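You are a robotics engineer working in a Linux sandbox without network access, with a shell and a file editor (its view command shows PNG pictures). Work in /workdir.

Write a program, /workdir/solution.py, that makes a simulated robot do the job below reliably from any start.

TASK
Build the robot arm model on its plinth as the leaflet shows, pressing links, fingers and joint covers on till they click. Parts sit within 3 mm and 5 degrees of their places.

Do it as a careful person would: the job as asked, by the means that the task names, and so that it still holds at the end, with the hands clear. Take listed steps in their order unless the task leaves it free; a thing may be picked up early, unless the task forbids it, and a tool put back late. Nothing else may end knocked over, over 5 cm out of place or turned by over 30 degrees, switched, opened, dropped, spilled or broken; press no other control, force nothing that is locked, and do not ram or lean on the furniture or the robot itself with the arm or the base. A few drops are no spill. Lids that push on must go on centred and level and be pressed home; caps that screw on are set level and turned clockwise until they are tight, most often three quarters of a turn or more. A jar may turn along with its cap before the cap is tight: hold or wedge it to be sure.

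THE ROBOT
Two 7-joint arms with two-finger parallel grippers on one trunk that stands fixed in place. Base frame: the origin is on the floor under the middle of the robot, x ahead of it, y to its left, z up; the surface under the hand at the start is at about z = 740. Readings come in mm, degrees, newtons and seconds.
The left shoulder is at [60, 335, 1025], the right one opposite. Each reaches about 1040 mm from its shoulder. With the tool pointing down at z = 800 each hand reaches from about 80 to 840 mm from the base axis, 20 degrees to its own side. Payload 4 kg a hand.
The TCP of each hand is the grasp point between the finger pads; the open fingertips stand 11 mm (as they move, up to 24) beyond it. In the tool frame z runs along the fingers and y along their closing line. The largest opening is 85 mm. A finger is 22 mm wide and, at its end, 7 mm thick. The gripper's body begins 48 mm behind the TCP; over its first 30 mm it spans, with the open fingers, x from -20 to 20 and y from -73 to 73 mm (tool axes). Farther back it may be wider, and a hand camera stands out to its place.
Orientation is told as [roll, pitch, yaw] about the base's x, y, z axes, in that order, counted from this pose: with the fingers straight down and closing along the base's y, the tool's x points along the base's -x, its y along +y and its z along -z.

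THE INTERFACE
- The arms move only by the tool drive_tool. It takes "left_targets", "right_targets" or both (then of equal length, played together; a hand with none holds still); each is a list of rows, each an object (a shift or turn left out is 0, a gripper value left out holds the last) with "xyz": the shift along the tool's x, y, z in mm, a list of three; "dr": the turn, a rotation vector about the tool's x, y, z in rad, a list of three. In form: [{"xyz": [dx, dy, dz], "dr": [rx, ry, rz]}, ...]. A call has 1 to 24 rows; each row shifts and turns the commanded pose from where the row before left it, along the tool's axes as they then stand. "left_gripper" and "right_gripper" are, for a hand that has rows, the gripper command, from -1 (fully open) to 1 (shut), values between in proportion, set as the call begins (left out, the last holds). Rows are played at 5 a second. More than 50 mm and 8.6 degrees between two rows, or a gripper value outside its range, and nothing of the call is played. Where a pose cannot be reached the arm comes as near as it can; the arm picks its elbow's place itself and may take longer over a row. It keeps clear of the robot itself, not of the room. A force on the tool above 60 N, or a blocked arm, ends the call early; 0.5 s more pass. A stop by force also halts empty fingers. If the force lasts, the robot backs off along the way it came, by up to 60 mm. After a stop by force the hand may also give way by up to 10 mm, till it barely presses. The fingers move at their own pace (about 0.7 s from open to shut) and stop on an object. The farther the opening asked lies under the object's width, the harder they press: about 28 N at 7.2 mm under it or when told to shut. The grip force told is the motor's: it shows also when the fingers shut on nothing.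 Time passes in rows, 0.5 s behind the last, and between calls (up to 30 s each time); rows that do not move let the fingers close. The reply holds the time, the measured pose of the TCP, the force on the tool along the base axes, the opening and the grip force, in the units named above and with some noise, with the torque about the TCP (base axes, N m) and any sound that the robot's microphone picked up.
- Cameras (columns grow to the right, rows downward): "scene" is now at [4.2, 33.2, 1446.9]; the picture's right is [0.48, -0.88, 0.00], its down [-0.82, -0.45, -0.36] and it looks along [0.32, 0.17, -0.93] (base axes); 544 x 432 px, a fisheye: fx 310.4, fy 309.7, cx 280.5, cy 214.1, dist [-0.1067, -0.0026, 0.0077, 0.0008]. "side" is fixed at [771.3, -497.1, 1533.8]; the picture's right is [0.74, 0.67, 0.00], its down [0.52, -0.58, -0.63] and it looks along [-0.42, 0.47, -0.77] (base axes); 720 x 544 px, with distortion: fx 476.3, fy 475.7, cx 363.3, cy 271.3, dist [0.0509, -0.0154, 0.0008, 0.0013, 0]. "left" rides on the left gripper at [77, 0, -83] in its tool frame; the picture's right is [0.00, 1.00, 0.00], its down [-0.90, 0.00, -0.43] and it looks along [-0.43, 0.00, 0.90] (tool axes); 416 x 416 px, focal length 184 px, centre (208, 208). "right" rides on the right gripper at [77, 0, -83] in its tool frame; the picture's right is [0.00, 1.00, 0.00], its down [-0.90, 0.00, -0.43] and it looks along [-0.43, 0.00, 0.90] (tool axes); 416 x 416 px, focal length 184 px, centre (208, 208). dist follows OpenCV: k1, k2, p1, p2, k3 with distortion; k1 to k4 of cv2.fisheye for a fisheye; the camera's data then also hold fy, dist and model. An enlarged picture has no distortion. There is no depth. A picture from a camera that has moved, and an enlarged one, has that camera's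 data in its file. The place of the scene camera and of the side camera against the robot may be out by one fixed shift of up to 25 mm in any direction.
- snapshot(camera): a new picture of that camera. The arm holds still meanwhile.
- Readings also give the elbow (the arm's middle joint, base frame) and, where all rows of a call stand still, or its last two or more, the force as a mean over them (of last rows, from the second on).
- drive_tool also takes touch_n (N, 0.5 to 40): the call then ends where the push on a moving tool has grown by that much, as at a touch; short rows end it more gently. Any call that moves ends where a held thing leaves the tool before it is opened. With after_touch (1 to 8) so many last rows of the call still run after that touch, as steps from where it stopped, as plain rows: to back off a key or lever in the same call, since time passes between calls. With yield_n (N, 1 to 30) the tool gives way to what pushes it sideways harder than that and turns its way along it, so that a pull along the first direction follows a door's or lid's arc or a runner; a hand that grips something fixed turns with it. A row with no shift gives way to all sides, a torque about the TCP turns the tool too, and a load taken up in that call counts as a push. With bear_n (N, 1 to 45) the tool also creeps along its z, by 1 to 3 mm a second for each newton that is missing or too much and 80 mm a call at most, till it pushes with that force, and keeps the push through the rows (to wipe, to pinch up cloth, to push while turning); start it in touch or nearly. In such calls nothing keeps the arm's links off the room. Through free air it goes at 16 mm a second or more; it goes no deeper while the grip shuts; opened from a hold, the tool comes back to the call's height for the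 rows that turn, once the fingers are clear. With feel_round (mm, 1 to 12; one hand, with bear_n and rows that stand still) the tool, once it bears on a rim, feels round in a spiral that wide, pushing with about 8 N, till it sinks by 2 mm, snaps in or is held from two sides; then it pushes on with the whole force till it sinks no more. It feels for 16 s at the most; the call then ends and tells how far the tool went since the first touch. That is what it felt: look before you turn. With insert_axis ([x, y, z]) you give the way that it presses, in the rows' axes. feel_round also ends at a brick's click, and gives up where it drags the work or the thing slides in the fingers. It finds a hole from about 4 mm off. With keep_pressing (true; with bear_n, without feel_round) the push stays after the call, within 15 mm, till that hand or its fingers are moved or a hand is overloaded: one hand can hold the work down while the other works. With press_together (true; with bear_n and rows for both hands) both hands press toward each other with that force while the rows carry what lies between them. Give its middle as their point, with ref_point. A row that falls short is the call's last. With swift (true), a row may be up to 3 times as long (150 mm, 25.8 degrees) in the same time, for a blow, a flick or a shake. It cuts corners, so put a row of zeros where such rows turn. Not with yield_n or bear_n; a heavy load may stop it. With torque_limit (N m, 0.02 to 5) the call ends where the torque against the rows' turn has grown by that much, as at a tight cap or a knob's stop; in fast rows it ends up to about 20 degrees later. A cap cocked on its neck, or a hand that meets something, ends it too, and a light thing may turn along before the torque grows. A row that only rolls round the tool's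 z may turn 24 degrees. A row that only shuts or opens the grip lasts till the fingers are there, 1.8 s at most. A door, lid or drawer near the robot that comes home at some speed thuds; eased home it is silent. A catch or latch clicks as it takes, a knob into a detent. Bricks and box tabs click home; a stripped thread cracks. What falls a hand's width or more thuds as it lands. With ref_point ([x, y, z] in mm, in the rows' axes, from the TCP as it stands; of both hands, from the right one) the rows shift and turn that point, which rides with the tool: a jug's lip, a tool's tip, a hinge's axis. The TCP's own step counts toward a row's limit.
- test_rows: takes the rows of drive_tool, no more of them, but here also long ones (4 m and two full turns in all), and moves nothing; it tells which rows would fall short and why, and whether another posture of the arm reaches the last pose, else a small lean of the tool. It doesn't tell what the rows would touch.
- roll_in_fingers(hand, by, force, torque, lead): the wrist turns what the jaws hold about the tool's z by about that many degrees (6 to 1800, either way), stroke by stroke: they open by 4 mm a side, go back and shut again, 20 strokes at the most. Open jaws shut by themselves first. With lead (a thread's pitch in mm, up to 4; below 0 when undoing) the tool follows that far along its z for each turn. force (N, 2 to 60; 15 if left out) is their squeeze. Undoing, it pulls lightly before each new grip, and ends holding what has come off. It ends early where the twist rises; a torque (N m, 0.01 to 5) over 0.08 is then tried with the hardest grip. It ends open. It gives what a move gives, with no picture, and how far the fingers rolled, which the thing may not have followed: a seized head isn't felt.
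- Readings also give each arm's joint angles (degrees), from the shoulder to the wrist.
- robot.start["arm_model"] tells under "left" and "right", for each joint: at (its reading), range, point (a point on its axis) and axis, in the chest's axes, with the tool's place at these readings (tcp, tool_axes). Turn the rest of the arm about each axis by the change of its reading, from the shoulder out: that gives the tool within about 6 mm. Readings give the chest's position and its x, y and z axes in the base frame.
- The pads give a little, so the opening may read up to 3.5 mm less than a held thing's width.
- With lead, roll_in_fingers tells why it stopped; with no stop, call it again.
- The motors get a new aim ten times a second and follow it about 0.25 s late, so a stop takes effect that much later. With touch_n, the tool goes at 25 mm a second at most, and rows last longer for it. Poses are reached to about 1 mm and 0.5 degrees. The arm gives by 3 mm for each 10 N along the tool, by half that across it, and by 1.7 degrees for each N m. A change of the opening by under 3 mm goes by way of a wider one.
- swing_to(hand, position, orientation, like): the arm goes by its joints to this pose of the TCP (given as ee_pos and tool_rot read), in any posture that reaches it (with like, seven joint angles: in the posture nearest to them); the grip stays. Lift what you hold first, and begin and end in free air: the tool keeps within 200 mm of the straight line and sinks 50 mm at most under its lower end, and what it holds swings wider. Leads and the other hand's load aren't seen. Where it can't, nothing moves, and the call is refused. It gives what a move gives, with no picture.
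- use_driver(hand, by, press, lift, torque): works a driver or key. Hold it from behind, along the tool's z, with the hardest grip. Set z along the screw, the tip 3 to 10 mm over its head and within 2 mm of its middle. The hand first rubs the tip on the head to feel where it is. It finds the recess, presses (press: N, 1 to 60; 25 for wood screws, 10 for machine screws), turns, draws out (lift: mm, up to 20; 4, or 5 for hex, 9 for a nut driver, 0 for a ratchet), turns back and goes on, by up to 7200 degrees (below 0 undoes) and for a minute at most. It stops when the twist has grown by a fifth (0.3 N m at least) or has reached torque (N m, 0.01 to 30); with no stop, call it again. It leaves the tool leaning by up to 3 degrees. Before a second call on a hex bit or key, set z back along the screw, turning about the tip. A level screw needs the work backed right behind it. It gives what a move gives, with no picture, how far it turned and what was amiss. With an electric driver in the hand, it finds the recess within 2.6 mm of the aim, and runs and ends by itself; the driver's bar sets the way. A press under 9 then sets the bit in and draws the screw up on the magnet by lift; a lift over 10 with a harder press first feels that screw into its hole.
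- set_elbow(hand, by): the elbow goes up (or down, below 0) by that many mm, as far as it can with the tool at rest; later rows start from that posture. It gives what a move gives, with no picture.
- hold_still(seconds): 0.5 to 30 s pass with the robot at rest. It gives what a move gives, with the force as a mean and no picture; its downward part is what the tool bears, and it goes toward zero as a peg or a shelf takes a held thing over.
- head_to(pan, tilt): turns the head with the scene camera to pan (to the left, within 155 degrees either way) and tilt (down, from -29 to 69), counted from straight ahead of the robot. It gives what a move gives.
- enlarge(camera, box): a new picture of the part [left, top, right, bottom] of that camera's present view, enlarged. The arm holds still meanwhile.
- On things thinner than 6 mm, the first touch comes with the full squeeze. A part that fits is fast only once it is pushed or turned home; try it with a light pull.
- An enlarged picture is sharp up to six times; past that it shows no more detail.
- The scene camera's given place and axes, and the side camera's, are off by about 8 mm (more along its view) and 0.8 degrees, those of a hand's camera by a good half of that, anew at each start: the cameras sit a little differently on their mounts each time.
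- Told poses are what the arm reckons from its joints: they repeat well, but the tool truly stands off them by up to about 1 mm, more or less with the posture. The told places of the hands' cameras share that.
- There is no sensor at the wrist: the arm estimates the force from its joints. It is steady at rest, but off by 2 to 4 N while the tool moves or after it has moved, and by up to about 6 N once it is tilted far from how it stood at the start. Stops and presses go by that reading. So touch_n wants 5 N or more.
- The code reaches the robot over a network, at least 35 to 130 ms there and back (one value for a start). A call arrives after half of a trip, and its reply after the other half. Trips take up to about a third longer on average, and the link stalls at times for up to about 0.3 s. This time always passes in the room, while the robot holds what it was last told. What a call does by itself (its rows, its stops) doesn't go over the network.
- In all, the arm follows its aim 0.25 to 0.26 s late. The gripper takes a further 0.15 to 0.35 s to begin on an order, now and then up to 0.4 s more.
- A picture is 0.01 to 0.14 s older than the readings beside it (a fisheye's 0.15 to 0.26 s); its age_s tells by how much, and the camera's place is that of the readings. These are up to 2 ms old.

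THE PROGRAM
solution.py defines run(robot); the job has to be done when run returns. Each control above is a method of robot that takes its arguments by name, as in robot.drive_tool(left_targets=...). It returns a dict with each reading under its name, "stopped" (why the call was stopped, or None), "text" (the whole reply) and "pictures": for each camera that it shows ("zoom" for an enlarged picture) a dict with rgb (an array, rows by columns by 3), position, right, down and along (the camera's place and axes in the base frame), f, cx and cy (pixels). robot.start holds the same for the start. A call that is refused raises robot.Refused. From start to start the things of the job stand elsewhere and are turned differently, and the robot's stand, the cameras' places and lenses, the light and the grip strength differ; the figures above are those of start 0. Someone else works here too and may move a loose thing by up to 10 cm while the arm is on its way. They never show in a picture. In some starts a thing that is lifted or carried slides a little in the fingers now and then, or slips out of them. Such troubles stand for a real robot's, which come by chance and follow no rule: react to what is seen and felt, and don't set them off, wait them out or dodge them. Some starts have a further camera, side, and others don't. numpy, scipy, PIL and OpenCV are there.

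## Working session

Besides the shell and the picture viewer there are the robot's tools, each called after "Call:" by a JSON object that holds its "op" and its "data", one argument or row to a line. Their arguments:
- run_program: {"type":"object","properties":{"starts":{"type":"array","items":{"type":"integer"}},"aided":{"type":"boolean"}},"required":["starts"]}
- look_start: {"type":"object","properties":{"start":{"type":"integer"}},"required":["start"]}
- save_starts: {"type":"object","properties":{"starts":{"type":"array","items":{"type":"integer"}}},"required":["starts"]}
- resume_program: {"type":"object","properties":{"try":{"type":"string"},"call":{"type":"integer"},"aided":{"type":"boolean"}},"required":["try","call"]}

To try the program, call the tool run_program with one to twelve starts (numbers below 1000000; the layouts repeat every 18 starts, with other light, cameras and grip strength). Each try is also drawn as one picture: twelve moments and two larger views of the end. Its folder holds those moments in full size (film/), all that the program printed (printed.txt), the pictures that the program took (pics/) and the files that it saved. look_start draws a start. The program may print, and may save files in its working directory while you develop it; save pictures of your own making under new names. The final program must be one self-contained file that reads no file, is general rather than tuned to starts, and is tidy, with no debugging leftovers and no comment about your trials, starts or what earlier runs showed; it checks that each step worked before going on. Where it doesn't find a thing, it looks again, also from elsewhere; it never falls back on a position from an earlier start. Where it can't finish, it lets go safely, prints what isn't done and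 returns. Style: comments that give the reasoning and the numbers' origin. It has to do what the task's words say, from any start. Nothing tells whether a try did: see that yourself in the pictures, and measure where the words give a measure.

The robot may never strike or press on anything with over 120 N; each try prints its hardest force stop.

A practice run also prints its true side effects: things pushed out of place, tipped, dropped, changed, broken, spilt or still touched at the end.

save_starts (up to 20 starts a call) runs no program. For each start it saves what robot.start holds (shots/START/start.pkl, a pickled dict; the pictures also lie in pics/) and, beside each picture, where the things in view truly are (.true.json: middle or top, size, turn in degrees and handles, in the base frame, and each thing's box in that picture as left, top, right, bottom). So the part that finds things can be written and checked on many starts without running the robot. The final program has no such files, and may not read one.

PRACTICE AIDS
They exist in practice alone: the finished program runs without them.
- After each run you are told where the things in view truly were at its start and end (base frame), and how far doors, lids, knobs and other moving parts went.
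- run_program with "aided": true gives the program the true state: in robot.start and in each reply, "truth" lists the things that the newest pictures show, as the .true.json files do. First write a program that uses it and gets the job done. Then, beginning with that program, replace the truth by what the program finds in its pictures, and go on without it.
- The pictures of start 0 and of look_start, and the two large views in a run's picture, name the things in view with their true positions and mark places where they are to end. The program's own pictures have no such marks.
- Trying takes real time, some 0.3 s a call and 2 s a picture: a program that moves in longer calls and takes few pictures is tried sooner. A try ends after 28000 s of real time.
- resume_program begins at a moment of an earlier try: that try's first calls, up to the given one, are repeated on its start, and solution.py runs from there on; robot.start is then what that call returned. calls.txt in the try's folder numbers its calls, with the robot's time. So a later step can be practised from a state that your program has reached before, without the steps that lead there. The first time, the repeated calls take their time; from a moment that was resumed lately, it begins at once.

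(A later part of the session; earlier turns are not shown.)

```bash
cd /workdir; cat src/i_move.py; cat src/dbg.py tmp/x.py
```

```text
# --------------------------------------------------------------------------------------
# Picking parts up and moving them about the table
# --------------------------------------------------------------------------------------

HOVER = 70.0        # mm over a grip: the camera's axis crosses the tool's 78 mm beyond the TCP
EMPTY = 5.0         # the thinnest grip is 11 mm, and the pads give 3.5 mm
TILTS = (0, 25, 45, 60, 70, 76, 82, 90, 135, 180)       # ways to set a part down, the best first
LIFT = 45.0         # clears the highest lying part, the post with its 31 mm


class Handler(Surveyor):
    def grip_posture(self, space, T, hold, least):
        """The joint angles for coming down on a part at T with that gap to all else, or None."""
        grip = T @ hold.G
        q = space.reach(grip, hold.opening, least, at_table=True)
        above = None if q is None else space.chain.refine(shift(HOVER * hold.back(T)) @ grip, q)
        if above is not None and space.chain.within(above, 0.7) and space.gap(above, hold.opening) >= least:
            return q
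        return None

    def can_grip(self, *arguments):
        return self.grip_posture(*arguments) is not None

    def come_near(self, arm, goal, away):
        """Goes to a pose that is shifted away from the goal, in the posture that leads to it."""
        start, q = shift(away) @ goal, arm.chain.solve(goal)
        self.travel(arm, start, None if q is None else arm.chain.refine(start, q))

    def take(self, arm, thing, hold, lift=LIFT):
        """Picks a part up, after a last look if it lies flat. False if it lay elsewhere: plan anew."""
        room, name, back = self.room, thing.kind.name, hold.back(thing.T)
        self.park(arm.other())
        self.come_near(arm, thing.T @ hold.G, HOVER * back)
        arm.go(arm.aim, opening=hold.opening)
        if room.lies_flat(thing) and self.look_at(arm, thing) > 14:
            return False
        grip = thing.T @ hold.G
        if Space(room, arm, but=[thing]).reach(grip, hold.opening, 1.5, at_table=True) is None:
            return False
        room.forget(thing)      # if anything goes wrong from here on, it has to be found again
        arm.settle(shift(back * (thing.kind.thick + 4 if room.lies_flat(thing) else 35)) @ grip, within=0.6)
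        if arm.move(grip, touch_n=9, rest=1) and apart(arm.now(), grip)[0] > 2.5:
            raise Trouble(f"the fingers met something on the way down to the {name}")
        arm.grip(0)
        if not max(hold.width - 8, EMPTY) < arm.opening() < hold.width + 4:
            arm.grip(hold.opening)
            raise Trouble(f"the fingers missed the {name}")
        arm.load, arm.hold = Thing(thing.kind, inv(arm.now()) @ thing.T), hold
        arm.load.T[1, 3] = inv(hold.G)[1, 3]        # the jaws centre it
        arm.go(shift(0, 0, lift) @ arm.aim, step=15)
        self.check_load(arm)
        return True

    def check_load(self, arm):
        if arm.opening() < EMPTY:
            raise Trouble(f"the {arm.load.kind.name} slipped out of the fingers")

    def put(self, arm, T):
        """Lays the held part down at T."""
        grip = T @ inv(arm.load.T)
        self.come_near(arm, grip, LIFT * Z)
        self.check_load(arm)
        self.set_down(arm, grip)

    def set_down(self, arm, grip):
        """Lowers the held part till it touches, lets go, and looks how it has come to lie."""
        room = self.room
        arm.move(grip, touch_n=9, rest=1)
        self.check_load(arm)
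        thing = Thing(arm.load.kind, arm.now() @ arm.load.T)
        arm.grip(arm.hold.opening)
        arm.load, room.lost_at = None, thing.middle()
        arm.go(shift(HOVER * arm.hold.back(thing.T)) @ arm.aim, step=10 if thing.tilt() > 8 else 20)
        if thing.tilt() > 8:
            self.examine(thing.middle(), thing.kind.colour)
        else:
            thing.T = levelled(thing.T, room.level)
            room.add(thing)
            self.look_at(arm, thing)

    def plan_carry(self, thing, places):
        """An arm, a hold and a place, or None: as early a place as can be, with little turn of the wrist."""
        spaces = [Space(self.room, arm, but=[thing], parked=True) for arm in self.arms]
        for least in (10, 3):
            for _, holds in itertools.groupby(carrying_holds(thing.kind), lambda hold: abs(hold.lean)):
                picks = [(space, hold, q) for hold in holds for space in spaces
                         if (q := self.grip_posture(space, thing.T, hold, least)) is not None]
                for T in itertools.islice(places(thing), 300) if picks else ():
                    ways = [(np.abs(q - end).max() + 100 * hold.rank, space.arm, hold) for space, hold, q in picks
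                            if (end := self.grip_posture(space, T, hold, 8)) is not None]
                    if ways:
                        return *min(ways, key=lambda way: way[0])[1:], T
        return None

    def plan_turn(self, thing, tilts=TILTS):
        """An arm, a grip and a pose for a part however it lies, or None."""
        picks = []
        for arm in self.arms:
            space = Space(self.room, arm, but=[thing], parked=True)
            for grip in pinches(thing):
                if (q := self.grip_posture(space, thing.T, grip, 2.5)) is not None:
                    gap = min(space.gap(q, grip.opening, at_table=True), 10)
                    across_body = max(-arm.chain.side * thing.middle()[1], 0)
                    cost = slant(grip.back(thing.T)) / 2 + 8 * grip.rank - 2 * gap + across_body / 8
                    picks.append((cost, space, grip))
        return self.plan_laying(thing, picks, self.free_places, tilts)

    def plan_laying(self, thing, picks, places, tilts=TILTS):
        """Of these (cost, space, grip), the one that sets the part down as nearly face up as a hand can
        lean. Let go so, it drops on its back, or it stands on edge and the next grip does the rest."""
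        poses = list(itertools.islice(places(thing), 80)) if picks else []
        for tilt in tilts:
            options = []
            for cost, space, grip in picks:
                lying = tipped(thing.kind, grip, tilt)
                low, lean = undersides(lying @ grip.G, grip.opening), slant(-(lying @ grip.G)[:3, 2])
                drop = max(0, 1.5 - low[:2].min(), 6 - low[2:].min())
                height = Thing(thing.kind, lying).corners()[:, 2].max()
                # A long part must not be left standing on end: it could fall any way.
                if drop < 6 and lean < STEEPEST and (height < 70 or tilt < 80):
                    over_grip = height - low[:2].mean()
                    options.append((cost + lean / 2 + 2 * drop + over_grip / 3, space, grip, shift(0, 0, drop) @ lying))
            for _, space, grip, lying in sorted(options, key=lambda option: option[0])[:8]:
                for T in poses:
                    if self.can_grip(space, T @ lying, grip, 10):
                        return space.arm, grip, T @ lying
        return None

    def carry(self, thing, places):
        """Moves a part toward lying flat at one of places(thing). False if no hand can do that."""
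        plan = self.plan_carry(thing, places) if self.room.lies_flat(thing) else None
        plan = plan or self.plan_turn(thing)
        if plan:
            arm, hold, T = plan
            log('CARRY', thing.kind.name, arm.name, type(hold).__name__, 'w', round(hold.width), 'lean', round(slant(-(thing.T @ hold.G)[:3, 2])), round(slant(-(T @ hold.G)[:3, 2])), 'tilt', round(thing.tilt()), round(slant(T[:3, 2])), thing.middle(), '->', apply(T, thing.kind.middle))  #DEV
            if self.take(arm, thing, hold):
                self.put(arm, T)
        return bool(plan)

    def tidy(self):
        """Finds the missing parts and lays the fallen ones flat, as far as that can be done."""
        room = self.room
        for _ in range(8):
            self.search()
            if not any(self.carry(thing, self.free_places) for thing in room.loose if not room.lies_flat(thing)):
                return

    def free_places(self, thing):
        """Poses for the part, pegs up, with room all round: the near and the roomy ones first."""
        room, kind = self.room, thing.kind
        taken = cKDTree(np.vstack([room.points(but=[thing]), *(other.points() for other in room.reserved)])[:, :2])
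        spots = box(range(270, 720, 25), range(-300, 400, 25), (room.level,))
        edge = np.array([room.inside(spot) for spot in spots]) - kind.radius
        rim, found = hull(kind.points[:, :2]), []
        rim = np.vstack([np.linspace(a, b, 1 + int(np.linalg.norm(b - a) / 8))
                         for a, b in zip(rim, np.roll(rim, -1, 0))] + [kind.middle[:2]])
        for yaw in [0] if kind in COVERS and room.lies_flat(thing) else range(-135, 181, 45):
            T = turn(Z, heading(thing.T) + yaw) @ shift(-kind.middle * (1, 1, 0))
            gap = np.minimum(edge, taken.query(spots[:, None, :2] + rim @ T[:2, :2].T + T[:2, 3])[0].min(1))
            cost = (np.linalg.norm(spots - thing.middle(), axis=1) + abs(yaw) / 2
                    - 5 * np.minimum(gap, 50) - 2 * np.minimum(edge, 110))
            found += [(c, shift(spot) @ T) for c, spot in zip(cost[gap > 18], spots[gap > 18])]
        return [T for _, T in sorted(found, key=lambda pair: pair[0])]

# ---- dev only
import pickle as _pk, time as _tm
np.set_printoptions(precision=2,suppress=True,linewidth=170)
def log(*a):
    with open('log.txt','a') as f: print(*a,file=f)
def _rec(control,a,r):
    if isinstance(r,dict): r=dict(r,pictures={k:dict(p,rgb=cv2.imencode('.png',np.ascontiguousarray(p['rgb']))[1]) for k,p in (r.get('pictures') or {}).items()})
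    with open('rec.pkl','ab') as f: _pk.dump((control,a,r),f)
_init=Rig.__init__
def _init2(self,robot):
    _rec('start',{},robot.start); _init(self,robot)
Rig.__init__=_init2
_call=Rig.call
_n=[0]
def _logged(self,control,**a):
    try: r=_call(self,control,**a)
    except self.robot.Refused as e:
        log('   REFUSED',control,e); _rec(control,a,str(e)); raise
    _n[0]+=1; _rec(control,a,r)
    self.truth=r.get('truth',getattr(self,'truth',None))
    if control in('enlarge','snapshot'): return r
    h=a.get('hand') or ('left' if 'left_targets' in a else 'right')
    ex=[l[:170] for l in r['text'].split('\n') if not l.startswith(('left_','right_','chest','head','time','left joints','right joints','stopped','stops so','hardest','tru'))]
    o={k:v for k,v in a.items() if 'targets' not in k and k not in('position','orientation','like','hand','insert_axis')}
    log('   #%d %.1f %s %s'%(_n[0],r['time'],control[:5],h[0]),len(a.get(h+'_targets',[])),{k:round(v,2) for k,v in o.items()} or '',r[h+'_ee_pos'],r[h+'_tool_rot'],'F',r[h+'_force'],'w',r[h+'_grip_width'],r[h+'_gripper_force'],'q',[round(x) for x in r[h+'_joint angles']],(r['stopped'] or '')[:110],ex or '')
    return r
Rig.call=_logged
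def dump(name,o): _pk.dump(o,open(name+'.pkl','wb'))
def vd(v): return dict(rgb=v.rgb.astype(np.uint8),right=v.told[:3,0],down=v.told[:3,1],along=v.told[:3,2],position=v.told[:3,3],f=v.f,cx=v.centre[0]+.5,cy=v.centre[1]+.5,hidden=v.hidden,err=inv(v.told)@v.T)
_NAMES={"model plinth":PLINTH,"shoulder post":POST,"upper arm link":UPPER,"forearm link":FORE,"gripper body":BODY,"gripper finger":FINGER,"large joint cover":LARGE,"medium joint cover":MEDIUM,"small joint cover":SMALL}
def check(b,thing):
    tr=[t for t in getattr(b.rig,'truth',None) or [] if _NAMES.get(t['name']) is thing.kind]
    if not tr: return ''
    c=apply(thing.T,(thing.kind.corners.min(0)+thing.kind.corners.max(0))/2)
    t=min(tr,key=lambda t:np.linalg.norm(c-t['centre']))
    return 'TRUTH d %s yaw %s tilt %s'%((c-t['centre']).round(1),t.get('yaw'),t.get('tilt'))
_shown=[0]
def show(name,views,things,around=()):
    ims=[]
    for v in views:
        im=(255*(np.clip(v.rgb[...,::-1],0,255)/255)**.7).astype(np.uint8).copy()
        for t in things:
            ar=[*around,*(p for o in things if o is not t for p in o.pieces())]
            pts,_=rim_points(v,t.T,t.kind,ar)
            for u in v.project(apply(t.T,pts)): cv2.circle(im,tuple(np.round(u*16).astype(int).tolist()),14,(0,0,255),-1,cv2.LINE_AA,4)
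            p,n,e,_=match(v,t.T,t.kind,0.5,ar)
            if len(p):
                for u,x in zip(e,np.sum((v.project(apply(t.T,p))-e)*n,1)):
                    if abs(x)<1: cv2.circle(im,tuple(np.round(u*16).astype(int).tolist()),14,(0,255,255),-1,cv2.LINE_AA,4)
        ims.append(im)
    _shown[0]+=1
    n='v%03d_%s_%d'%(_shown[0],name,_n[0])
    cv2.imwrite(n+'.jpg',np.hstack(ims)); dump(n,dict(views=[vd(v) for v in views],things=[(t.kind.name,t.T) for t in things],around=list(around)))
def examined(b,views,kinds,spot,thing):
    tr=[t for t in getattr(b.rig,'truth',None) or [] if _NAMES.get(t['name']) in kinds and np.linalg.norm(spot-t['centre'])<90]
    log('EXAMINE',spot,len(views),thing and (thing.kind.name,round(thing.tilt()),thing.middle(),'low',round(thing.corners()[:,2].min()-b.room.level,1),check(b,thing)),'' if thing else [(t['name'],t['centre'],t['tilt']) for t in tr])
    dump('ex%d'%_n[0],dict(views=[vd(v) for v in views],kinds=[k.name for k in kinds],truth=tr,spot=spot,room=room_state(b.room),found=thing and (thing.kind.name,thing.T)))
def room_state(r):
    return dict(level=r.level,outline=r.outline,tall=r.tall,low=r.low,loose=[(t.kind.name,t.T) for t in r.loose],plinth=r.plinth and r.plinth.T,built=len(r.built),lost_at=r.lost_at)
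_run=run
_binit=Builder.__init__
def _b2(self,robot):
    global B; B=self; _binit(self,robot)
Builder.__init__=_b2
_work=Builder.work
def _w2(self):
    import traceback
    try: _work(self)
    except Trouble as t: log('TROUBLE',len(self.room.built),t); raise
    except Exception: log('CRASH',traceback.format_exc()); raise
Builder.work=_w2
_print=print
def print(*a,**k):
    if k or not str(a[0]).startswith('Starting'): _print(*a,**k)
def verdict():
    B.rig.call('snapshot',camera='scene'); tr=B.rig.truth
    if not tr: return
    out=[]
    for s in B.room.built:
        t=B.room.placed(s); c=apply(t.T,(t.kind.corners.min(0)+t.kind.corners.max(0))/2)
        out.append(round(float(min([np.linalg.norm(c-x['centre']) for x in tr if _NAMES.get(x['name']) is s.kind],default=-1)),1))
    log('VERDICT',out)
def run(robot):
    _run(robot); verdict()
```

```bash
cd /workdir; cat src/j_build.py
```

```text
# --------------------------------------------------------------------------------------
# Building
#
# The pegs stand level and the plinth is light: a push on a peg would tip it over. So the model
# is set sideways to the robot, the left hand presses each part on, and the right hand backs the
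# joint from behind with its shut fingers.
# --------------------------------------------------------------------------------------

def brace_pose(step):
    """The helper's pose in the plinth's frame: pointing 20 degrees down, which keeps its wrist
    high, with the upper edge of the fingertips on the joint's axis."""
    back = step.backing.seat
    x, y, _ = apply(inv(back), step.seat[:3, 3])
    return back @ shift(x, y, 0) @ turn(Z, 90) @ turn(Y, -20) @ shift(-11, 0, -tip_length(0))


def look_poses(step):
    """The presser's two poses (plinth's frame) from which the held part does not hide its seat."""
    if step.host is None:       # the label shows only from well back
        away, aside = 30 * Z - 160 * Y, 85 * X
    else:
        away = (12 * Z if step.hold.lean else 0) - (55 if step.kind is LARGE else 42) * Y
        aside = (40 + 0.65 * step.hold.width) * (X if abs(np.sin(np.radians(step.hold.side))) > 0.7 else Z)
    return [shift(away + side * aside) @ step.seat @ step.hold.G for side in (1, -1)]


def swept_gap(way, points):
    """The least level distance from the points to the plinth at any of these poses."""
    outside = np.abs([apply(inv(T), points)[:, :2] for T in way]) - (75, 56)
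    return np.linalg.norm(np.maximum(outside, 0), axis=2).min(initial=np.inf)


class Builder(Handler):
    def __init__(self, robot):
        super().__init__(robot)
        self.presser, self.helper = self.arms
        self.oriented = False

    def workable(self, T):
        """Whether both arms reach all their poses, clear of all else, with the plinth at T."""
        room = self.room
        spaces = [Space(room, arm, but=room.things(), parked=True) for arm in self.arms]
        for step in STEPS:
            seated = T @ step.seat @ step.hold.G
            q = spaces[0].reach(seated, step.hold.width, 12)
            if q is None:
                return False
            for look in look_poses(step):
                k = self.presser.chain.refine(T @ look, q)
                if k is None or not self.presser.chain.within(k, 0.4) or spaces[0].gap(k, step.hold.width) < 12:
                    return False
            if step.backing and spaces[1].reach(T @ brace_pose(step), 0, 12) is None:
                return False
        return True

    def way_to(self, T):
        """The plinth's poses from where it stands to T, at most 12 mm and 6 degrees apart."""
        start = levelled(self.room.plinth.T, self.room.level)
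        move, yaw = T[:3, 3] - start[:3, 3], heading(inv(start) @ T)
        n = int(max(np.linalg.norm(move) / 12, abs(yaw) / 6)) + 1
        return [shift(move * k / n) @ start @ turn(Z, yaw * k / n) for k in range(n + 1)]

    def in_the_way(self, way):
        """The loose parts within 15 mm of the plinth's way."""
        return [thing for thing in self.room.loose if swept_gap(way, thing.points()[::4]) < 15]

    def choose_site(self):
        """A pose for the plinth with its label to the left hand, about midway between the arms."""
        room, sites = self.room, []
        fixed = room.fixed[room.fixed[:, 2] < room.level + 50]
        least = min(15, swept_gap([room.plinth.T], fixed) - 2)
        if abs(heading(room.plinth.T)) > 170 and least > 10 and self.workable(room.plinth.T):
            return levelled(room.plinth.T, room.level)
        for x, y, yaw in itertools.product(range(440, 660, 20), range(-150, 200, 20), (180, 172, 188)):
            T = shift(x, y, room.level) @ turn(Z, yaw)
            way = self.way_to(T)
            on_table = min(map(room.inside, apply(T, box((-75, 75), (-56, 56), (0,))))) > 30
            if on_table and swept_gap(way, fixed) > least:
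                sites.append((np.hypot(x - 510, 0.6 * (y + 10)) + 4 * abs(yaw - 180) + 50 * len(self.in_the_way(way)), T))
        for _, T in sorted(sites, key=lambda site: site[0]):
            if self.workable(T):
                return T
        raise Trouble("there is no room to build the model")

    def reserve(self, way):
        """Keeps the plinth's way free, and the room for the finished model at its end."""
        self.room.reserved = [*(Thing(step.kind, way[-1] @ step.seat) for step in STEPS),
                              *(Thing(PLINTH, T) for T in way[::-2])]

    def handy_places(self, thing):
        """Poses in which the presser could pick the part up even beside the finished model."""
        step = next(step for step in STEPS if step.kind is thing.kind)
        space = Space(self.room, self.presser, but=[thing], more=self.room.reserved, parked=True)
        for T in self.free_places(thing):
            if any(self.can_grip(space, spun, step.hold, 16) for spun in self.spins(thing.kind, T)):
                yield T

    @staticmethod
    def spins(kind, T):
        """A round cover may be taken as turned any way."""
        if kind not in COVERS:
            return [T]
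        return [shift(T[:3, 3]) @ turn(Z, yaw) for yaw in (0, 30, -30, 60, -60, 90, -90, 120, -120, 150, -150, 180)]

    def slide_plinth(self, way):
        """Takes the plinth as far along the way as one grip allows. It is heavy for a grip at its
        edge, so it is kept 3 mm over the table."""
        room, options = self.room, []
        for hold, arm in itertools.product(carrying_holds(PLINTH), self.arms):
            space = Space(room, arm, but=[room.plinth], parked=True)
            q, reached = self.grip_posture(space, way[0], hold, 8), 0
            while q is not None and reached < len(way):
                q = arm.chain.refine(way[reached] @ hold.G, q)
                if q is None or not arm.chain.within(q, 0.9) or space.gap(q, hold.opening) < 8:
                    break
                reached += 1
            options.append((reached, arm, hold))
        reached, arm, hold = max(options, key=lambda option: option[0])
        log('SLIDE', arm.name, hold.side, hold.lean, reached, len(way))  #DEV
        if reached < 2:
            raise Trouble("no hand can move the plinth")
        if not self.take(arm, room.plinth, hold, lift=3):
            raise Trouble("the plinth is not where it was")
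        grips = [T @ inv(arm.load.T) for T in way[1:reached]]
        arm.go(*(shift(0, 0, 3) @ grip for grip in grips))
        self.set_down(arm, grips[-1])

    def set_up_plinth(self):
        room, site = self.room, self.choose_site()
        log('SITE', site[:3, 3], heading(site))  #DEV
        for _ in range(20):
            distance, angle = apart(room.plinth.T, site)
            if distance < 8 and angle < 3:
                return self.reserve([room.plinth.T])
            way = self.way_to(site)
            self.reserve(way)
            if not (blocking := self.in_the_way(way)):
                self.slide_plinth(way)
            elif not any(self.carry(thing, self.handy_places) for thing in blocking):
                break
        raise Trouble("the plinth does not get to where it can be worked on")

    def shut_in(self, thing):
        """Whether the model, as it will stand when the part is needed, keeps the hands off it."""
        room = self.room
        last = max(k for k, step in enumerate(STEPS) if step.kind is thing.kind)
        holds = [hold for hold in carrying_holds(thing.kind) if abs(hold.lean) <= 20 and hold.width > 17]

        def open_with(model):
            spaces = [Space(room, arm, but=room.loose, more=model, parked=True) for arm in self.arms]
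            return any(self.can_grip(space, thing.T, hold, 10) for hold in holds for space in spaces)

        return not open_with(room.reserved[:last]) and open_with([])

    def clear_site(self):
        for _ in STEPS:
            if not any(self.carry(thing, self.handy_places) for thing in self.room.loose if self.shut_in(thing)):
                return

    def pick_up(self, step):
        """Takes the step's part with the presser; first has it laid handier if that is needed."""
        room = self.room
        for _ in range(8):
            things = sorted((thing for thing in room.loose if thing.kind is step.kind), key=lambda t: -t.T[1, 3])
            if not things:
                raise Lost(f"the {step.name} is not to be seen")
            for thing in filter(room.lies_flat, things):
                space = Space(room, self.presser, but=[thing], parked=True)
                T = next((T for T in self.spins(thing.kind, thing.T) if self.can_grip(space, T, step.hold, 7)), None)
                if T is not None:
                    thing.T = T
                    if self.take(self.presser, thing, step.hold):
                        return
                    break
            else:
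                if not any(self.carry(thing, self.handy_places) for thing in things):
                    break
        raise Trouble(f"the {step.name} cannot be picked up")

    def brace(self, step):
        """Sets the helper's shut fingertips 1 mm behind the joint; the post rocks that far."""
        if not step.backing:
            return
        arm, goal = self.helper, self.room.plinth.T @ brace_pose(step)
        back = self.room.plinth.T[:3, 1]
        if arm.opening() > 3:
            arm.grip(0)
        if apart(arm.now(), goal)[0] > 40:
            self.come_near(arm, goal, 30 * back)
        arm.settle(shift(5 * back) @ goal, within=0.7, step=10)
        arm.go(shift(-4 * back) @ arm.aim, rest=1, step=2)

    def unbrace(self, step):
        if step.backing:
            self.helper.go(shift(25 * self.room.plinth.T[:3, 1]) @ self.helper.aim, step=10)

    def measure(self, step, order):
        """Looks at the seat from both sides, and at the held part."""
        room, arm, views, seen = self.room, self.presser, [], False
        for look in look_poses(step)[::order]:
            arm.go(room.plinth.T @ look, rest=1, step=25)
            self.check_load(arm)
            seen = self.find_load(arm) or seen
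            views.append(self.model_view(arm))
            if len(room.built) > 1:
                views.append(self.model_view(arm, apply(room.plinth.T @ step.seat, box((-28, 28), (-28, 28), (0,)))))
        if not seen:
            raise Trouble(f"the {step.name} cannot be made out in the fingers")
        if not self.find_model(views):
            raise Trouble("the model is not where it was")

    def press(self, step, seated):
        """Pushes the tool toward the pose at which the part is home, in short steps.

        Returns "click", or "firm" if it came to a stop there in silence, or else None.
        """
        room, arm = self.room, self.presser
        way = room.plinth.T[:3, :3] @ step.way
        before = shift(-way * (step.depth + 3)) @ seated
        arm.go(shift(-way * 15) @ before, step=25)
        arm.settle(before, step=8)
        start, idle = arm.aim, arm.force()
        self.rig.heard = ""
        for depth in [step.depth / 2 + 3, *np.arange(step.depth + 2, step.depth + 16, 1.5)]:
            stop = arm.move(shift(way * depth) @ start, step=2, rest=2)
            push, short = (idle - arm.force()) @ way, (seated[:3, 3] - arm.now()[:3, 3]) @ way
            log('PRESS', round(depth - step.depth - 3, 1), 'short', round(short, 1), 'push', round(push, 1), self.rig.heard.split(), 'side', apply(inv(seated), arm.now()[:3, 3]))  #DEV
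            # A click takes 1 to 6 N; more than that, short of the seat, means a miss.
            if stop or "snap" in self.rig.heard or push > (15 if short < 3.5 and step.host else 8):
                break
        if "snap" in self.rig.heard or (short < 3.5 and push > 8):
            arm.move(shift(way * min(depth, step.depth + 3)) @ start, step=2)
            return "click" if "snap" in self.rig.heard else "firm"
        arm.move(start, step=3, touch_n=12)
        return None

    def draw_back(self, step):
        arm = self.presser
        arm.go(arm.aim @ shift(0, 0, -20), step=8)
        self.unbrace(step)
        arm.go(arm.aim @ shift(0, 0, -50), step=20, rest=1)

    def seen_home(self, step):
        """Whether the presser's camera shows the part at its seat: its own colour over its face,
        or for a grey cover, not the colour of the link that it hides."""
        thing = self.room.placed(step)
        view = self.model_view(self.presser, thing.corners())
        plate, scale = step.kind.solid[0], view.scale(thing.middle())
        face = view.mask([apply(thing.T, plate[plate[:, 2] == step.kind.thick])])
        face = cv2.erode(face, disc(4 * scale)) > view.mask(view.hidden, 2)
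        if step.kind in COVERS:
            shown = 1 - colour_mask(view, step.host.kind.colour, scale)
        else:
            shown = colour_mask(view, step.kind.colour, scale)
        log('HOME', step.name, round(float(shown[face].mean()), 2))  #DEV
        show('home', [view], [thing])  #DEV
        return shown[face].sum() > 0.8 * face.sum()

    def push_home(self, step):
        """Presses with the shut fingertips on a part that is on its peg but has not clicked."""
        kind, arm = step.kind, self.presser
        front = kind.thick + sum(length for x, y, _, length in kind.pegs if (x, y) == (0, 0))
        tips = Hold(kind, (0, 0), step.hold.side, step.hold.lean, width=2, lift=front)
        arm.grip(0)
        self.brace(step)
        felt = self.press(step, self.room.plinth.T @ step.seat @ tips.G)
        self.draw_back(step)
        return felt

    def build(self, step):
        room, arm = self.room, self.presser
        self.pick_up(step)
        seated = room.plinth.T @ step.seat @ step.hold.G
        self.come_near(arm, seated, (room.plinth.T @ look_poses(step)[0] - seated)[:3, 3])
        for order in (1, -1, 1, -1):
            self.measure(step, order)
            self.brace(step)
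            felt = self.press(step, room.plinth.T @ step.seat @ inv(arm.load.T))
            if felt or arm.opening() < EMPTY:
                break
            self.unbrace(step)
        else:
            raise Trouble(f"the {step.name} does not go home")
        arm.grip(step.hold.width + 9)
        arm.load, room.lost_at = None, arm.now()[:3, 3]
        room.built.append(step)
        self.draw_back(step)
        # A click is word enough if the model cannot be made out.
        found = self.find_model([self.model_view(arm)])
        if not (self.seen_home(step) if found else felt == "click"):
            room.built.remove(step)
            raise Trouble(f"the {step.name} is not in its place")
        if not found:
            raise Trouble("the model is not where it was")
        # The post only stands in its hole; every other part has to click.
        if step.host and felt != "click" and self.push_home(step) != "click":
            print(f"The {step.name} is pressed on, but no click was heard.")

    def work(self):
        """Does what is left of the job."""
        room = self.room
        if self.oriented:
            self.recover()
            self.find_plinth(self.views_all_over())
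        else:
            self.get_bearings()
            self.oriented = True
        self.tidy()
        if not room.built:
            self.set_up_plinth()
            self.clear_site()
        for step in STEPS[len(room.built):]:
            log('STEP', step.name)  #DEV
            self.build(step)
        self.park(*self.arms)

    def recover(self):
        """After trouble: draws the hands back, and lays down what they still hold."""
        room = self.room
        for arm in self.arms:
            arm.aim = arm.now()
            if arm.load and arm.opening() < EMPTY:
                arm.load, room.lost_at = None, arm.aim[:3, 3]
            elif arm.load and arm.load.kind is PLINTH:
                arm.grip(arm.hold.opening)
                arm.load = None
            space, back = Space(room, arm), arm.aim @ shift(0, 0, -60)
            q = arm.chain.refine(back, arm.joints())
            if arm.aim[2, 3] < room.level + 230 and q is not None and (
                    space.gap(q, arm.opening()) > min(space.gap(arm.joints(), arm.opening()) - 3, 10)):
                arm.move(back, touch_n=15)
        for arm in filter(lambda arm: arm.load, self.arms):
            thing, picks = Thing(arm.load.kind, arm.now() @ arm.load.T), [(0, Space(room, arm, parked=True), arm.hold)]
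            plan = self.plan_laying(thing, picks, self.handy_places) or self.plan_laying(thing, picks, self.free_places)
            if not plan:
                raise Trouble(f"there is no place to lay the {thing.kind.name} down")
            self.park(arm.other())
            self.put(arm, plan[2])

    def give_up(self):
        """Lets go of whatever is held, on the table, and takes the hands away."""
        try:
            self.recover()
        except (Trouble, self.rig.robot.Refused):
            for arm in filter(lambda arm: arm.load, self.arms):
                arm.move(shift(0, 0, self.room.level - arm.now()[2, 3]) @ arm.now(), touch_n=8)
                arm.grip(arm.hold.opening)
                arm.load = None
                arm.move(arm.aim @ shift(0, 0, -60), touch_n=15)
        with contextlib.suppress(Trouble, self.rig.robot.Refused):
            self.park(*self.arms)


def run(robot):
    builder = Builder(robot)
    troubles = collections.Counter()        # by the number of steps that were done
    while max(troubles.values(), default=0) < 18:
        try:
            builder.work()
            print("The model is built.")
            return
        except Exception as trouble:        # whatever it was, the way on is to look again
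            troubles[len(builder.room.built)] += getattr(trouble, "weight", 3)
            print(f"Starting anew after {len(builder.room.built)} parts: {trouble}")
    builder.give_up()
    print("Not done:", ", ".join(step.name for step in STEPS[len(builder.room.built):]) or "clearing the hands")
```

```bash
cd /workdir; cat tmp/ed.py; cat kin.py; cat fall.py; cat tmp/f1.py
```

```text
def sub(f,a,b):
    f='/workdir/src/'+f+'.py'; s=open(f).read(); assert s.count(a)==1,(f,s.count(a),a); open(f,'w').write(s.replace(a,b))
def between(f,a,b,new):
    """replace from the start of a up to the start of b (None: end of file)"""
    f='/workdir/src/'+f+'.py'; s=open(f).read(); assert s.count(a)==1,(f,s.count(a),a); i=s.index(a); j=len(s) if b is None else s.index(b,i+1); open(f,'w').write(s[:i]+new+s[j:])
"""kin.py: planning-only harness (no physics, no pictures)."""
import lib,sys
from lib import *
ROOMS=pickle.load(open('/workdir/tmp/rooms.pkl','rb'))
LOG=[]
def _log(*a): LOG.append(a)
lib.log=_log
class Fake:
    class Refused(Exception): pass
    def __init__(s,start): s.start=start; s.t=0; s.watch=None
    def reply(s,arm,q,w=None):
        n=arm.name; T=arm.chain.forward(q)[0]
        s.t+=np.abs(q-arm.joints()).max()/17+.8
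        if s.watch: s.watch(arm,arm.joints(),q)
        r={n+'_joint angles':list(q),n+'_ee_pos':T[:3,3],n+'_tool_rot':Rotation.from_matrix(T[:3,:3]@TOOL_DOWN).as_euler('xyz',degrees=True),'stopped':None,'text':''}
        if w is not None: r[n+'_grip_width']=w
        return r
    def swing_to(s,hand,position,orientation,like): return s.reply(getattr(s.rig,hand),np.array(like))
    def drive_tool(s,**a):
        n='left' if 'left_targets' in a else 'right'; arm=getattr(s.rig,n); T=arm.aim; q=arm.joints()
        for row in a[n+'_targets']:
            T=T@from_six([*row['xyz'],*row['dr']]); k=arm.chain.refine(T,q)
            if k is None or not arm.chain.within(k,0): return dict(s.reply(arm,q),text='out of reach')
            q=k
        g=a.get(n+'_gripper'); w=None if g is None else (1-g)*42.5
        if w is not None and w<1: w=getattr(s,'width',0); s.width=0
        return s.reply(arm,q,w)
class KB(Builder):
    def __init__(s,n,built=0):
        start,d=ROOMS[n]; r=Fake(start); super().__init__(r); r.rig=s.rig; s.room=mkroom(d); s.oriented=True
        for arm in s.arms:
            s.rig.reading.update(r.reply(arm,arm.chain.solve(s.room.parking(arm)))); arm.aim=arm.now()
        s.samples=[]; r.watch=s.watch
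        for k in s.room.missing(): s.room.loose.append(Thing(k,next(iter(s.free_places(Thing(k,shift(400,0,740)))))))
    def watch(s,arm,a,b):
        if arm.load and arm.load.kind is not PLINTH:
            for u in np.linspace(0,1,5)[1:]:
                m=apply(arm.chain.forward(a+(b-a)*u)[0],arm.load.middle())
                s.samples.append((s.rig.robot.t-s.t0,(np.abs(a-b).max()/17+.8)/4,m[2]-740,s.room.inside(m),swept_gap([s.room.plinth.T],m[None])))
    def find_plinth(s,views): pass
    def search(s): pass
    def look_at(s,arm,thing): return 0
    def take(s,arm,thing,hold,lift=LIFT):
        s.rig.robot.width=hold.width; s.t0=np.inf; ok=super().take(arm,thing,hold,lift); s.t0=s.rig.robot.t-1.5; s.takes=getattr(s,'takes',0)+1; return ok
    def set_down(s,arm,grip): s.last=Thing(arm.load.kind,grip@arm.load.T); super().set_down(arm,grip)
    def examine(s,spot,colour):
        t=s.last; tilt=t.tilt()
        R=turn(unit(np.cross(t.T[:3,2],Z)+1e-9),tilt if tilt<50 else tilt-90 if tilt<135 else tilt-180)
        T=shift(t.middle())@R@shift(-t.middle())@t.T; T=shift(0,0,740-apply(T,t.kind.corners)[:,2].min())@T
        s.room.loose.append(Thing(t.kind,T))
    def find_load(s,arm): return True
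    def model_view(s,*a): return None
    def find_model(s,v): return True
    def seen_home(s,step): return True
    def press(s,step,seated): s.presser.go(seated); return 'click'
    def brace(s,step): s.rig.robot.width=0; super().brace(step)
def report(b):
    S=np.array([x for x in b.samples if 0<=x[0]<13]); w=S[:,1]/S[:,1].sum()
    return 'takes %d t %d | first 13 s: h mean %d max %d, edge<45+.4h %.2f min %d, near plinth %.2f'%(b.takes,b.rig.robot.t,w@S[:,2],S[:,2].max(),w@(S[:,3]<45+.4*S[:,2]),S[:,3].min(),w@(S[:,4]<25))
if __name__=='__main__':
    for n in map(int,sys.argv[1:]):
        b=KB(n); t0=time.time(); LOG.clear()
        try: b.work(); res='ok'
        except Trouble as t: res='TROUBLE %d %s'%(len(b.room.built),t)
        print(n,res,'cpu %d'%(time.time()-t0),b.room.plinth and b.room.plinth.T[:2,3],report(b),' '.join('%d'%(max(p[2] for p in l[2])-max(l[2][0][2],l[2][-1][2])) for l in LOG if l[0]=='ROUTE'),flush=True)
"""fall.py seed n: planning coverage for parts that fell (kinematic harness)."""
from kin import *
import copy
def stable(kind):
    P=kind.corners; com=surface(kind.solid[0]).mean(0); out=[]
    for n in np.unique(ConvexHull(P).equations[:,:3].round(3),axis=0):
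        n=unit(n); ax=np.cross(n,-Z); R=turn(unit(ax) if np.linalg.norm(ax)>1e-6 else X,slant(-n))
        Q=apply(R,P); f=Q[Q[:,2]<Q[:,2].min()+.15,:2].astype(np.float32)
        if len(f)>2 and cv2.pointPolygonTest(cv2.convexHull(f),apply(R,com)[:2].tolist(),True)>(0.3 if kind in COVERS else 2):
            out.append(shift(-apply(R,kind.middle)*(1,1,0)-Q[:,2].min()*Z)@R)
    return out
ST={k:stable(k) for k in KINDS}
SITES=pickle.load(open('/workdir/tmp/sites.pkl','rb')) if glob.glob('/workdir/tmp/sites.pkl') else {}
def sited(n):
    b=KB(n)
    if n not in SITES: b.set_up_plinth(); b.clear_site(); SITES[n]=(b.room.plinth.T,[(t.kind.name,t.T) for t in b.room.loose])
    b.room.plinth.T=SITES[n][0]; b.room.loose=[Thing(KN[k],T) for k,T in SITES[n][1]]; b.reserve([b.room.plinth.T])
    for arm in b.arms: b.rig.reading.update(b.rig.robot.reply(arm,arm.chain.solve(b.room.parking(arm)))); arm.aim=arm.now()
    return b
def scenario(seed):
    rng=np.random.default_rng(seed); n=int(rng.integers(18)); b=sited(n); room=b.room; k=int(rng.integers(9)); step=STEPS[k]
    for s in STEPS[:k+1]: room.loose.remove(next(t for t in room.loose if t.kind is s.kind))
    room.built=STEPS[:k]; kind=step.kind
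    groups={}
    for T in ST[kind]: groups.setdefault(round(slant(T[:3,2])/45),[]).append(T)
    while True:
        g=list(groups.values()); g=g[rng.integers(len(g))]; mode=rng.choice(['far','near','on'],p=[.45,.45,.1])
        p=apply(room.plinth.T,rng.uniform(-1,1,3)*{'far':(260,260,0),'near':(150,130,0),'on':(70,50,0)}[mode]); p[2]=740+26*(mode=='on')
        t=Thing(kind,shift(p)@turn(Z,rng.uniform(0,360))@g[rng.integers(len(g))])
        if mode=='on' and kind in(UPPER,FORE): continue
        if mode!='on' and swept_gap([room.plinth.T],t.points())<1: continue
        if room.inside(p)>25 and cKDTree(room.points(but=[room.plinth])).query(t.points())[0].min()>4: break
    room.loose.append(t); b.takes=0
    return b,n,step,t,mode
if __name__=='__main__':
    if sys.argv[1]=='sites':
        for n in range(18): sited(n)
        pickle.dump(SITES,open('/workdir/tmp/sites.pkl','wb')); sys.exit()
    for seed in (range(int(sys.argv[1]),int(sys.argv[2])) if len(sys.argv)==3 else map(int,sys.argv[2:])):
        b,n,step,t,mode=scenario(seed); t0=time.time(); desc='%d L%d %s %s tilt %d at %s gap %d edge %d'%(seed,n,step.name,mode,t.tilt(),apply(inv(b.room.plinth.T),t.middle())[:2].round(),swept_gap([b.room.plinth.T],t.points()),b.room.inside(t.middle()))
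        try: b.tidy(); b.build(step); res='ok'
        except Trouble as e: res='TROUBLE '+str(e)
        print(desc,res,'takes',b.takes,'cpu %d'%(time.time()-t0),flush=True)
import sys; sys.path.insert(0,'/workdir')
from fall import *
import traceback
for seed in map(int,sys.argv[1:]):
    b,n,step,t,mode=scenario(seed); LOG.clear()
    print(seed,n,step.name,mode,round(t.tilt()),apply(inv(b.room.plinth.T),t.middle()).round(),b.room.plinth.T[:2,3].round())
    try: b.tidy(); b.build(step); print('ok')
    except Trouble as e:
        print('   ',e,[f.name for f in traceback.extract_tb(e.__traceback__)][1:])
        for l in LOG:
            if l[0]=='CARRY': print('   ',*l)
        tb=e.__traceback__
        while tb.tb_next: tb=tb.tb_next
        L=tb.tb_frame.f_locals
        if 'q' in L and 'self' in L and hasattr(L['self'],'gap'):
            sp=L['self']; a=sp.arm
            print('    from',a.joints().round(),a.now()[:3,3].round(),round(sp.gap(a.joints(),a.opening(),a.load),1),'to',L['q'].round(),L['goal'][:3,3].round(),round(sp.gap(L['q'],a.opening(),a.load),1),'open',a.opening(),a.load and a.load.kind.name)
```

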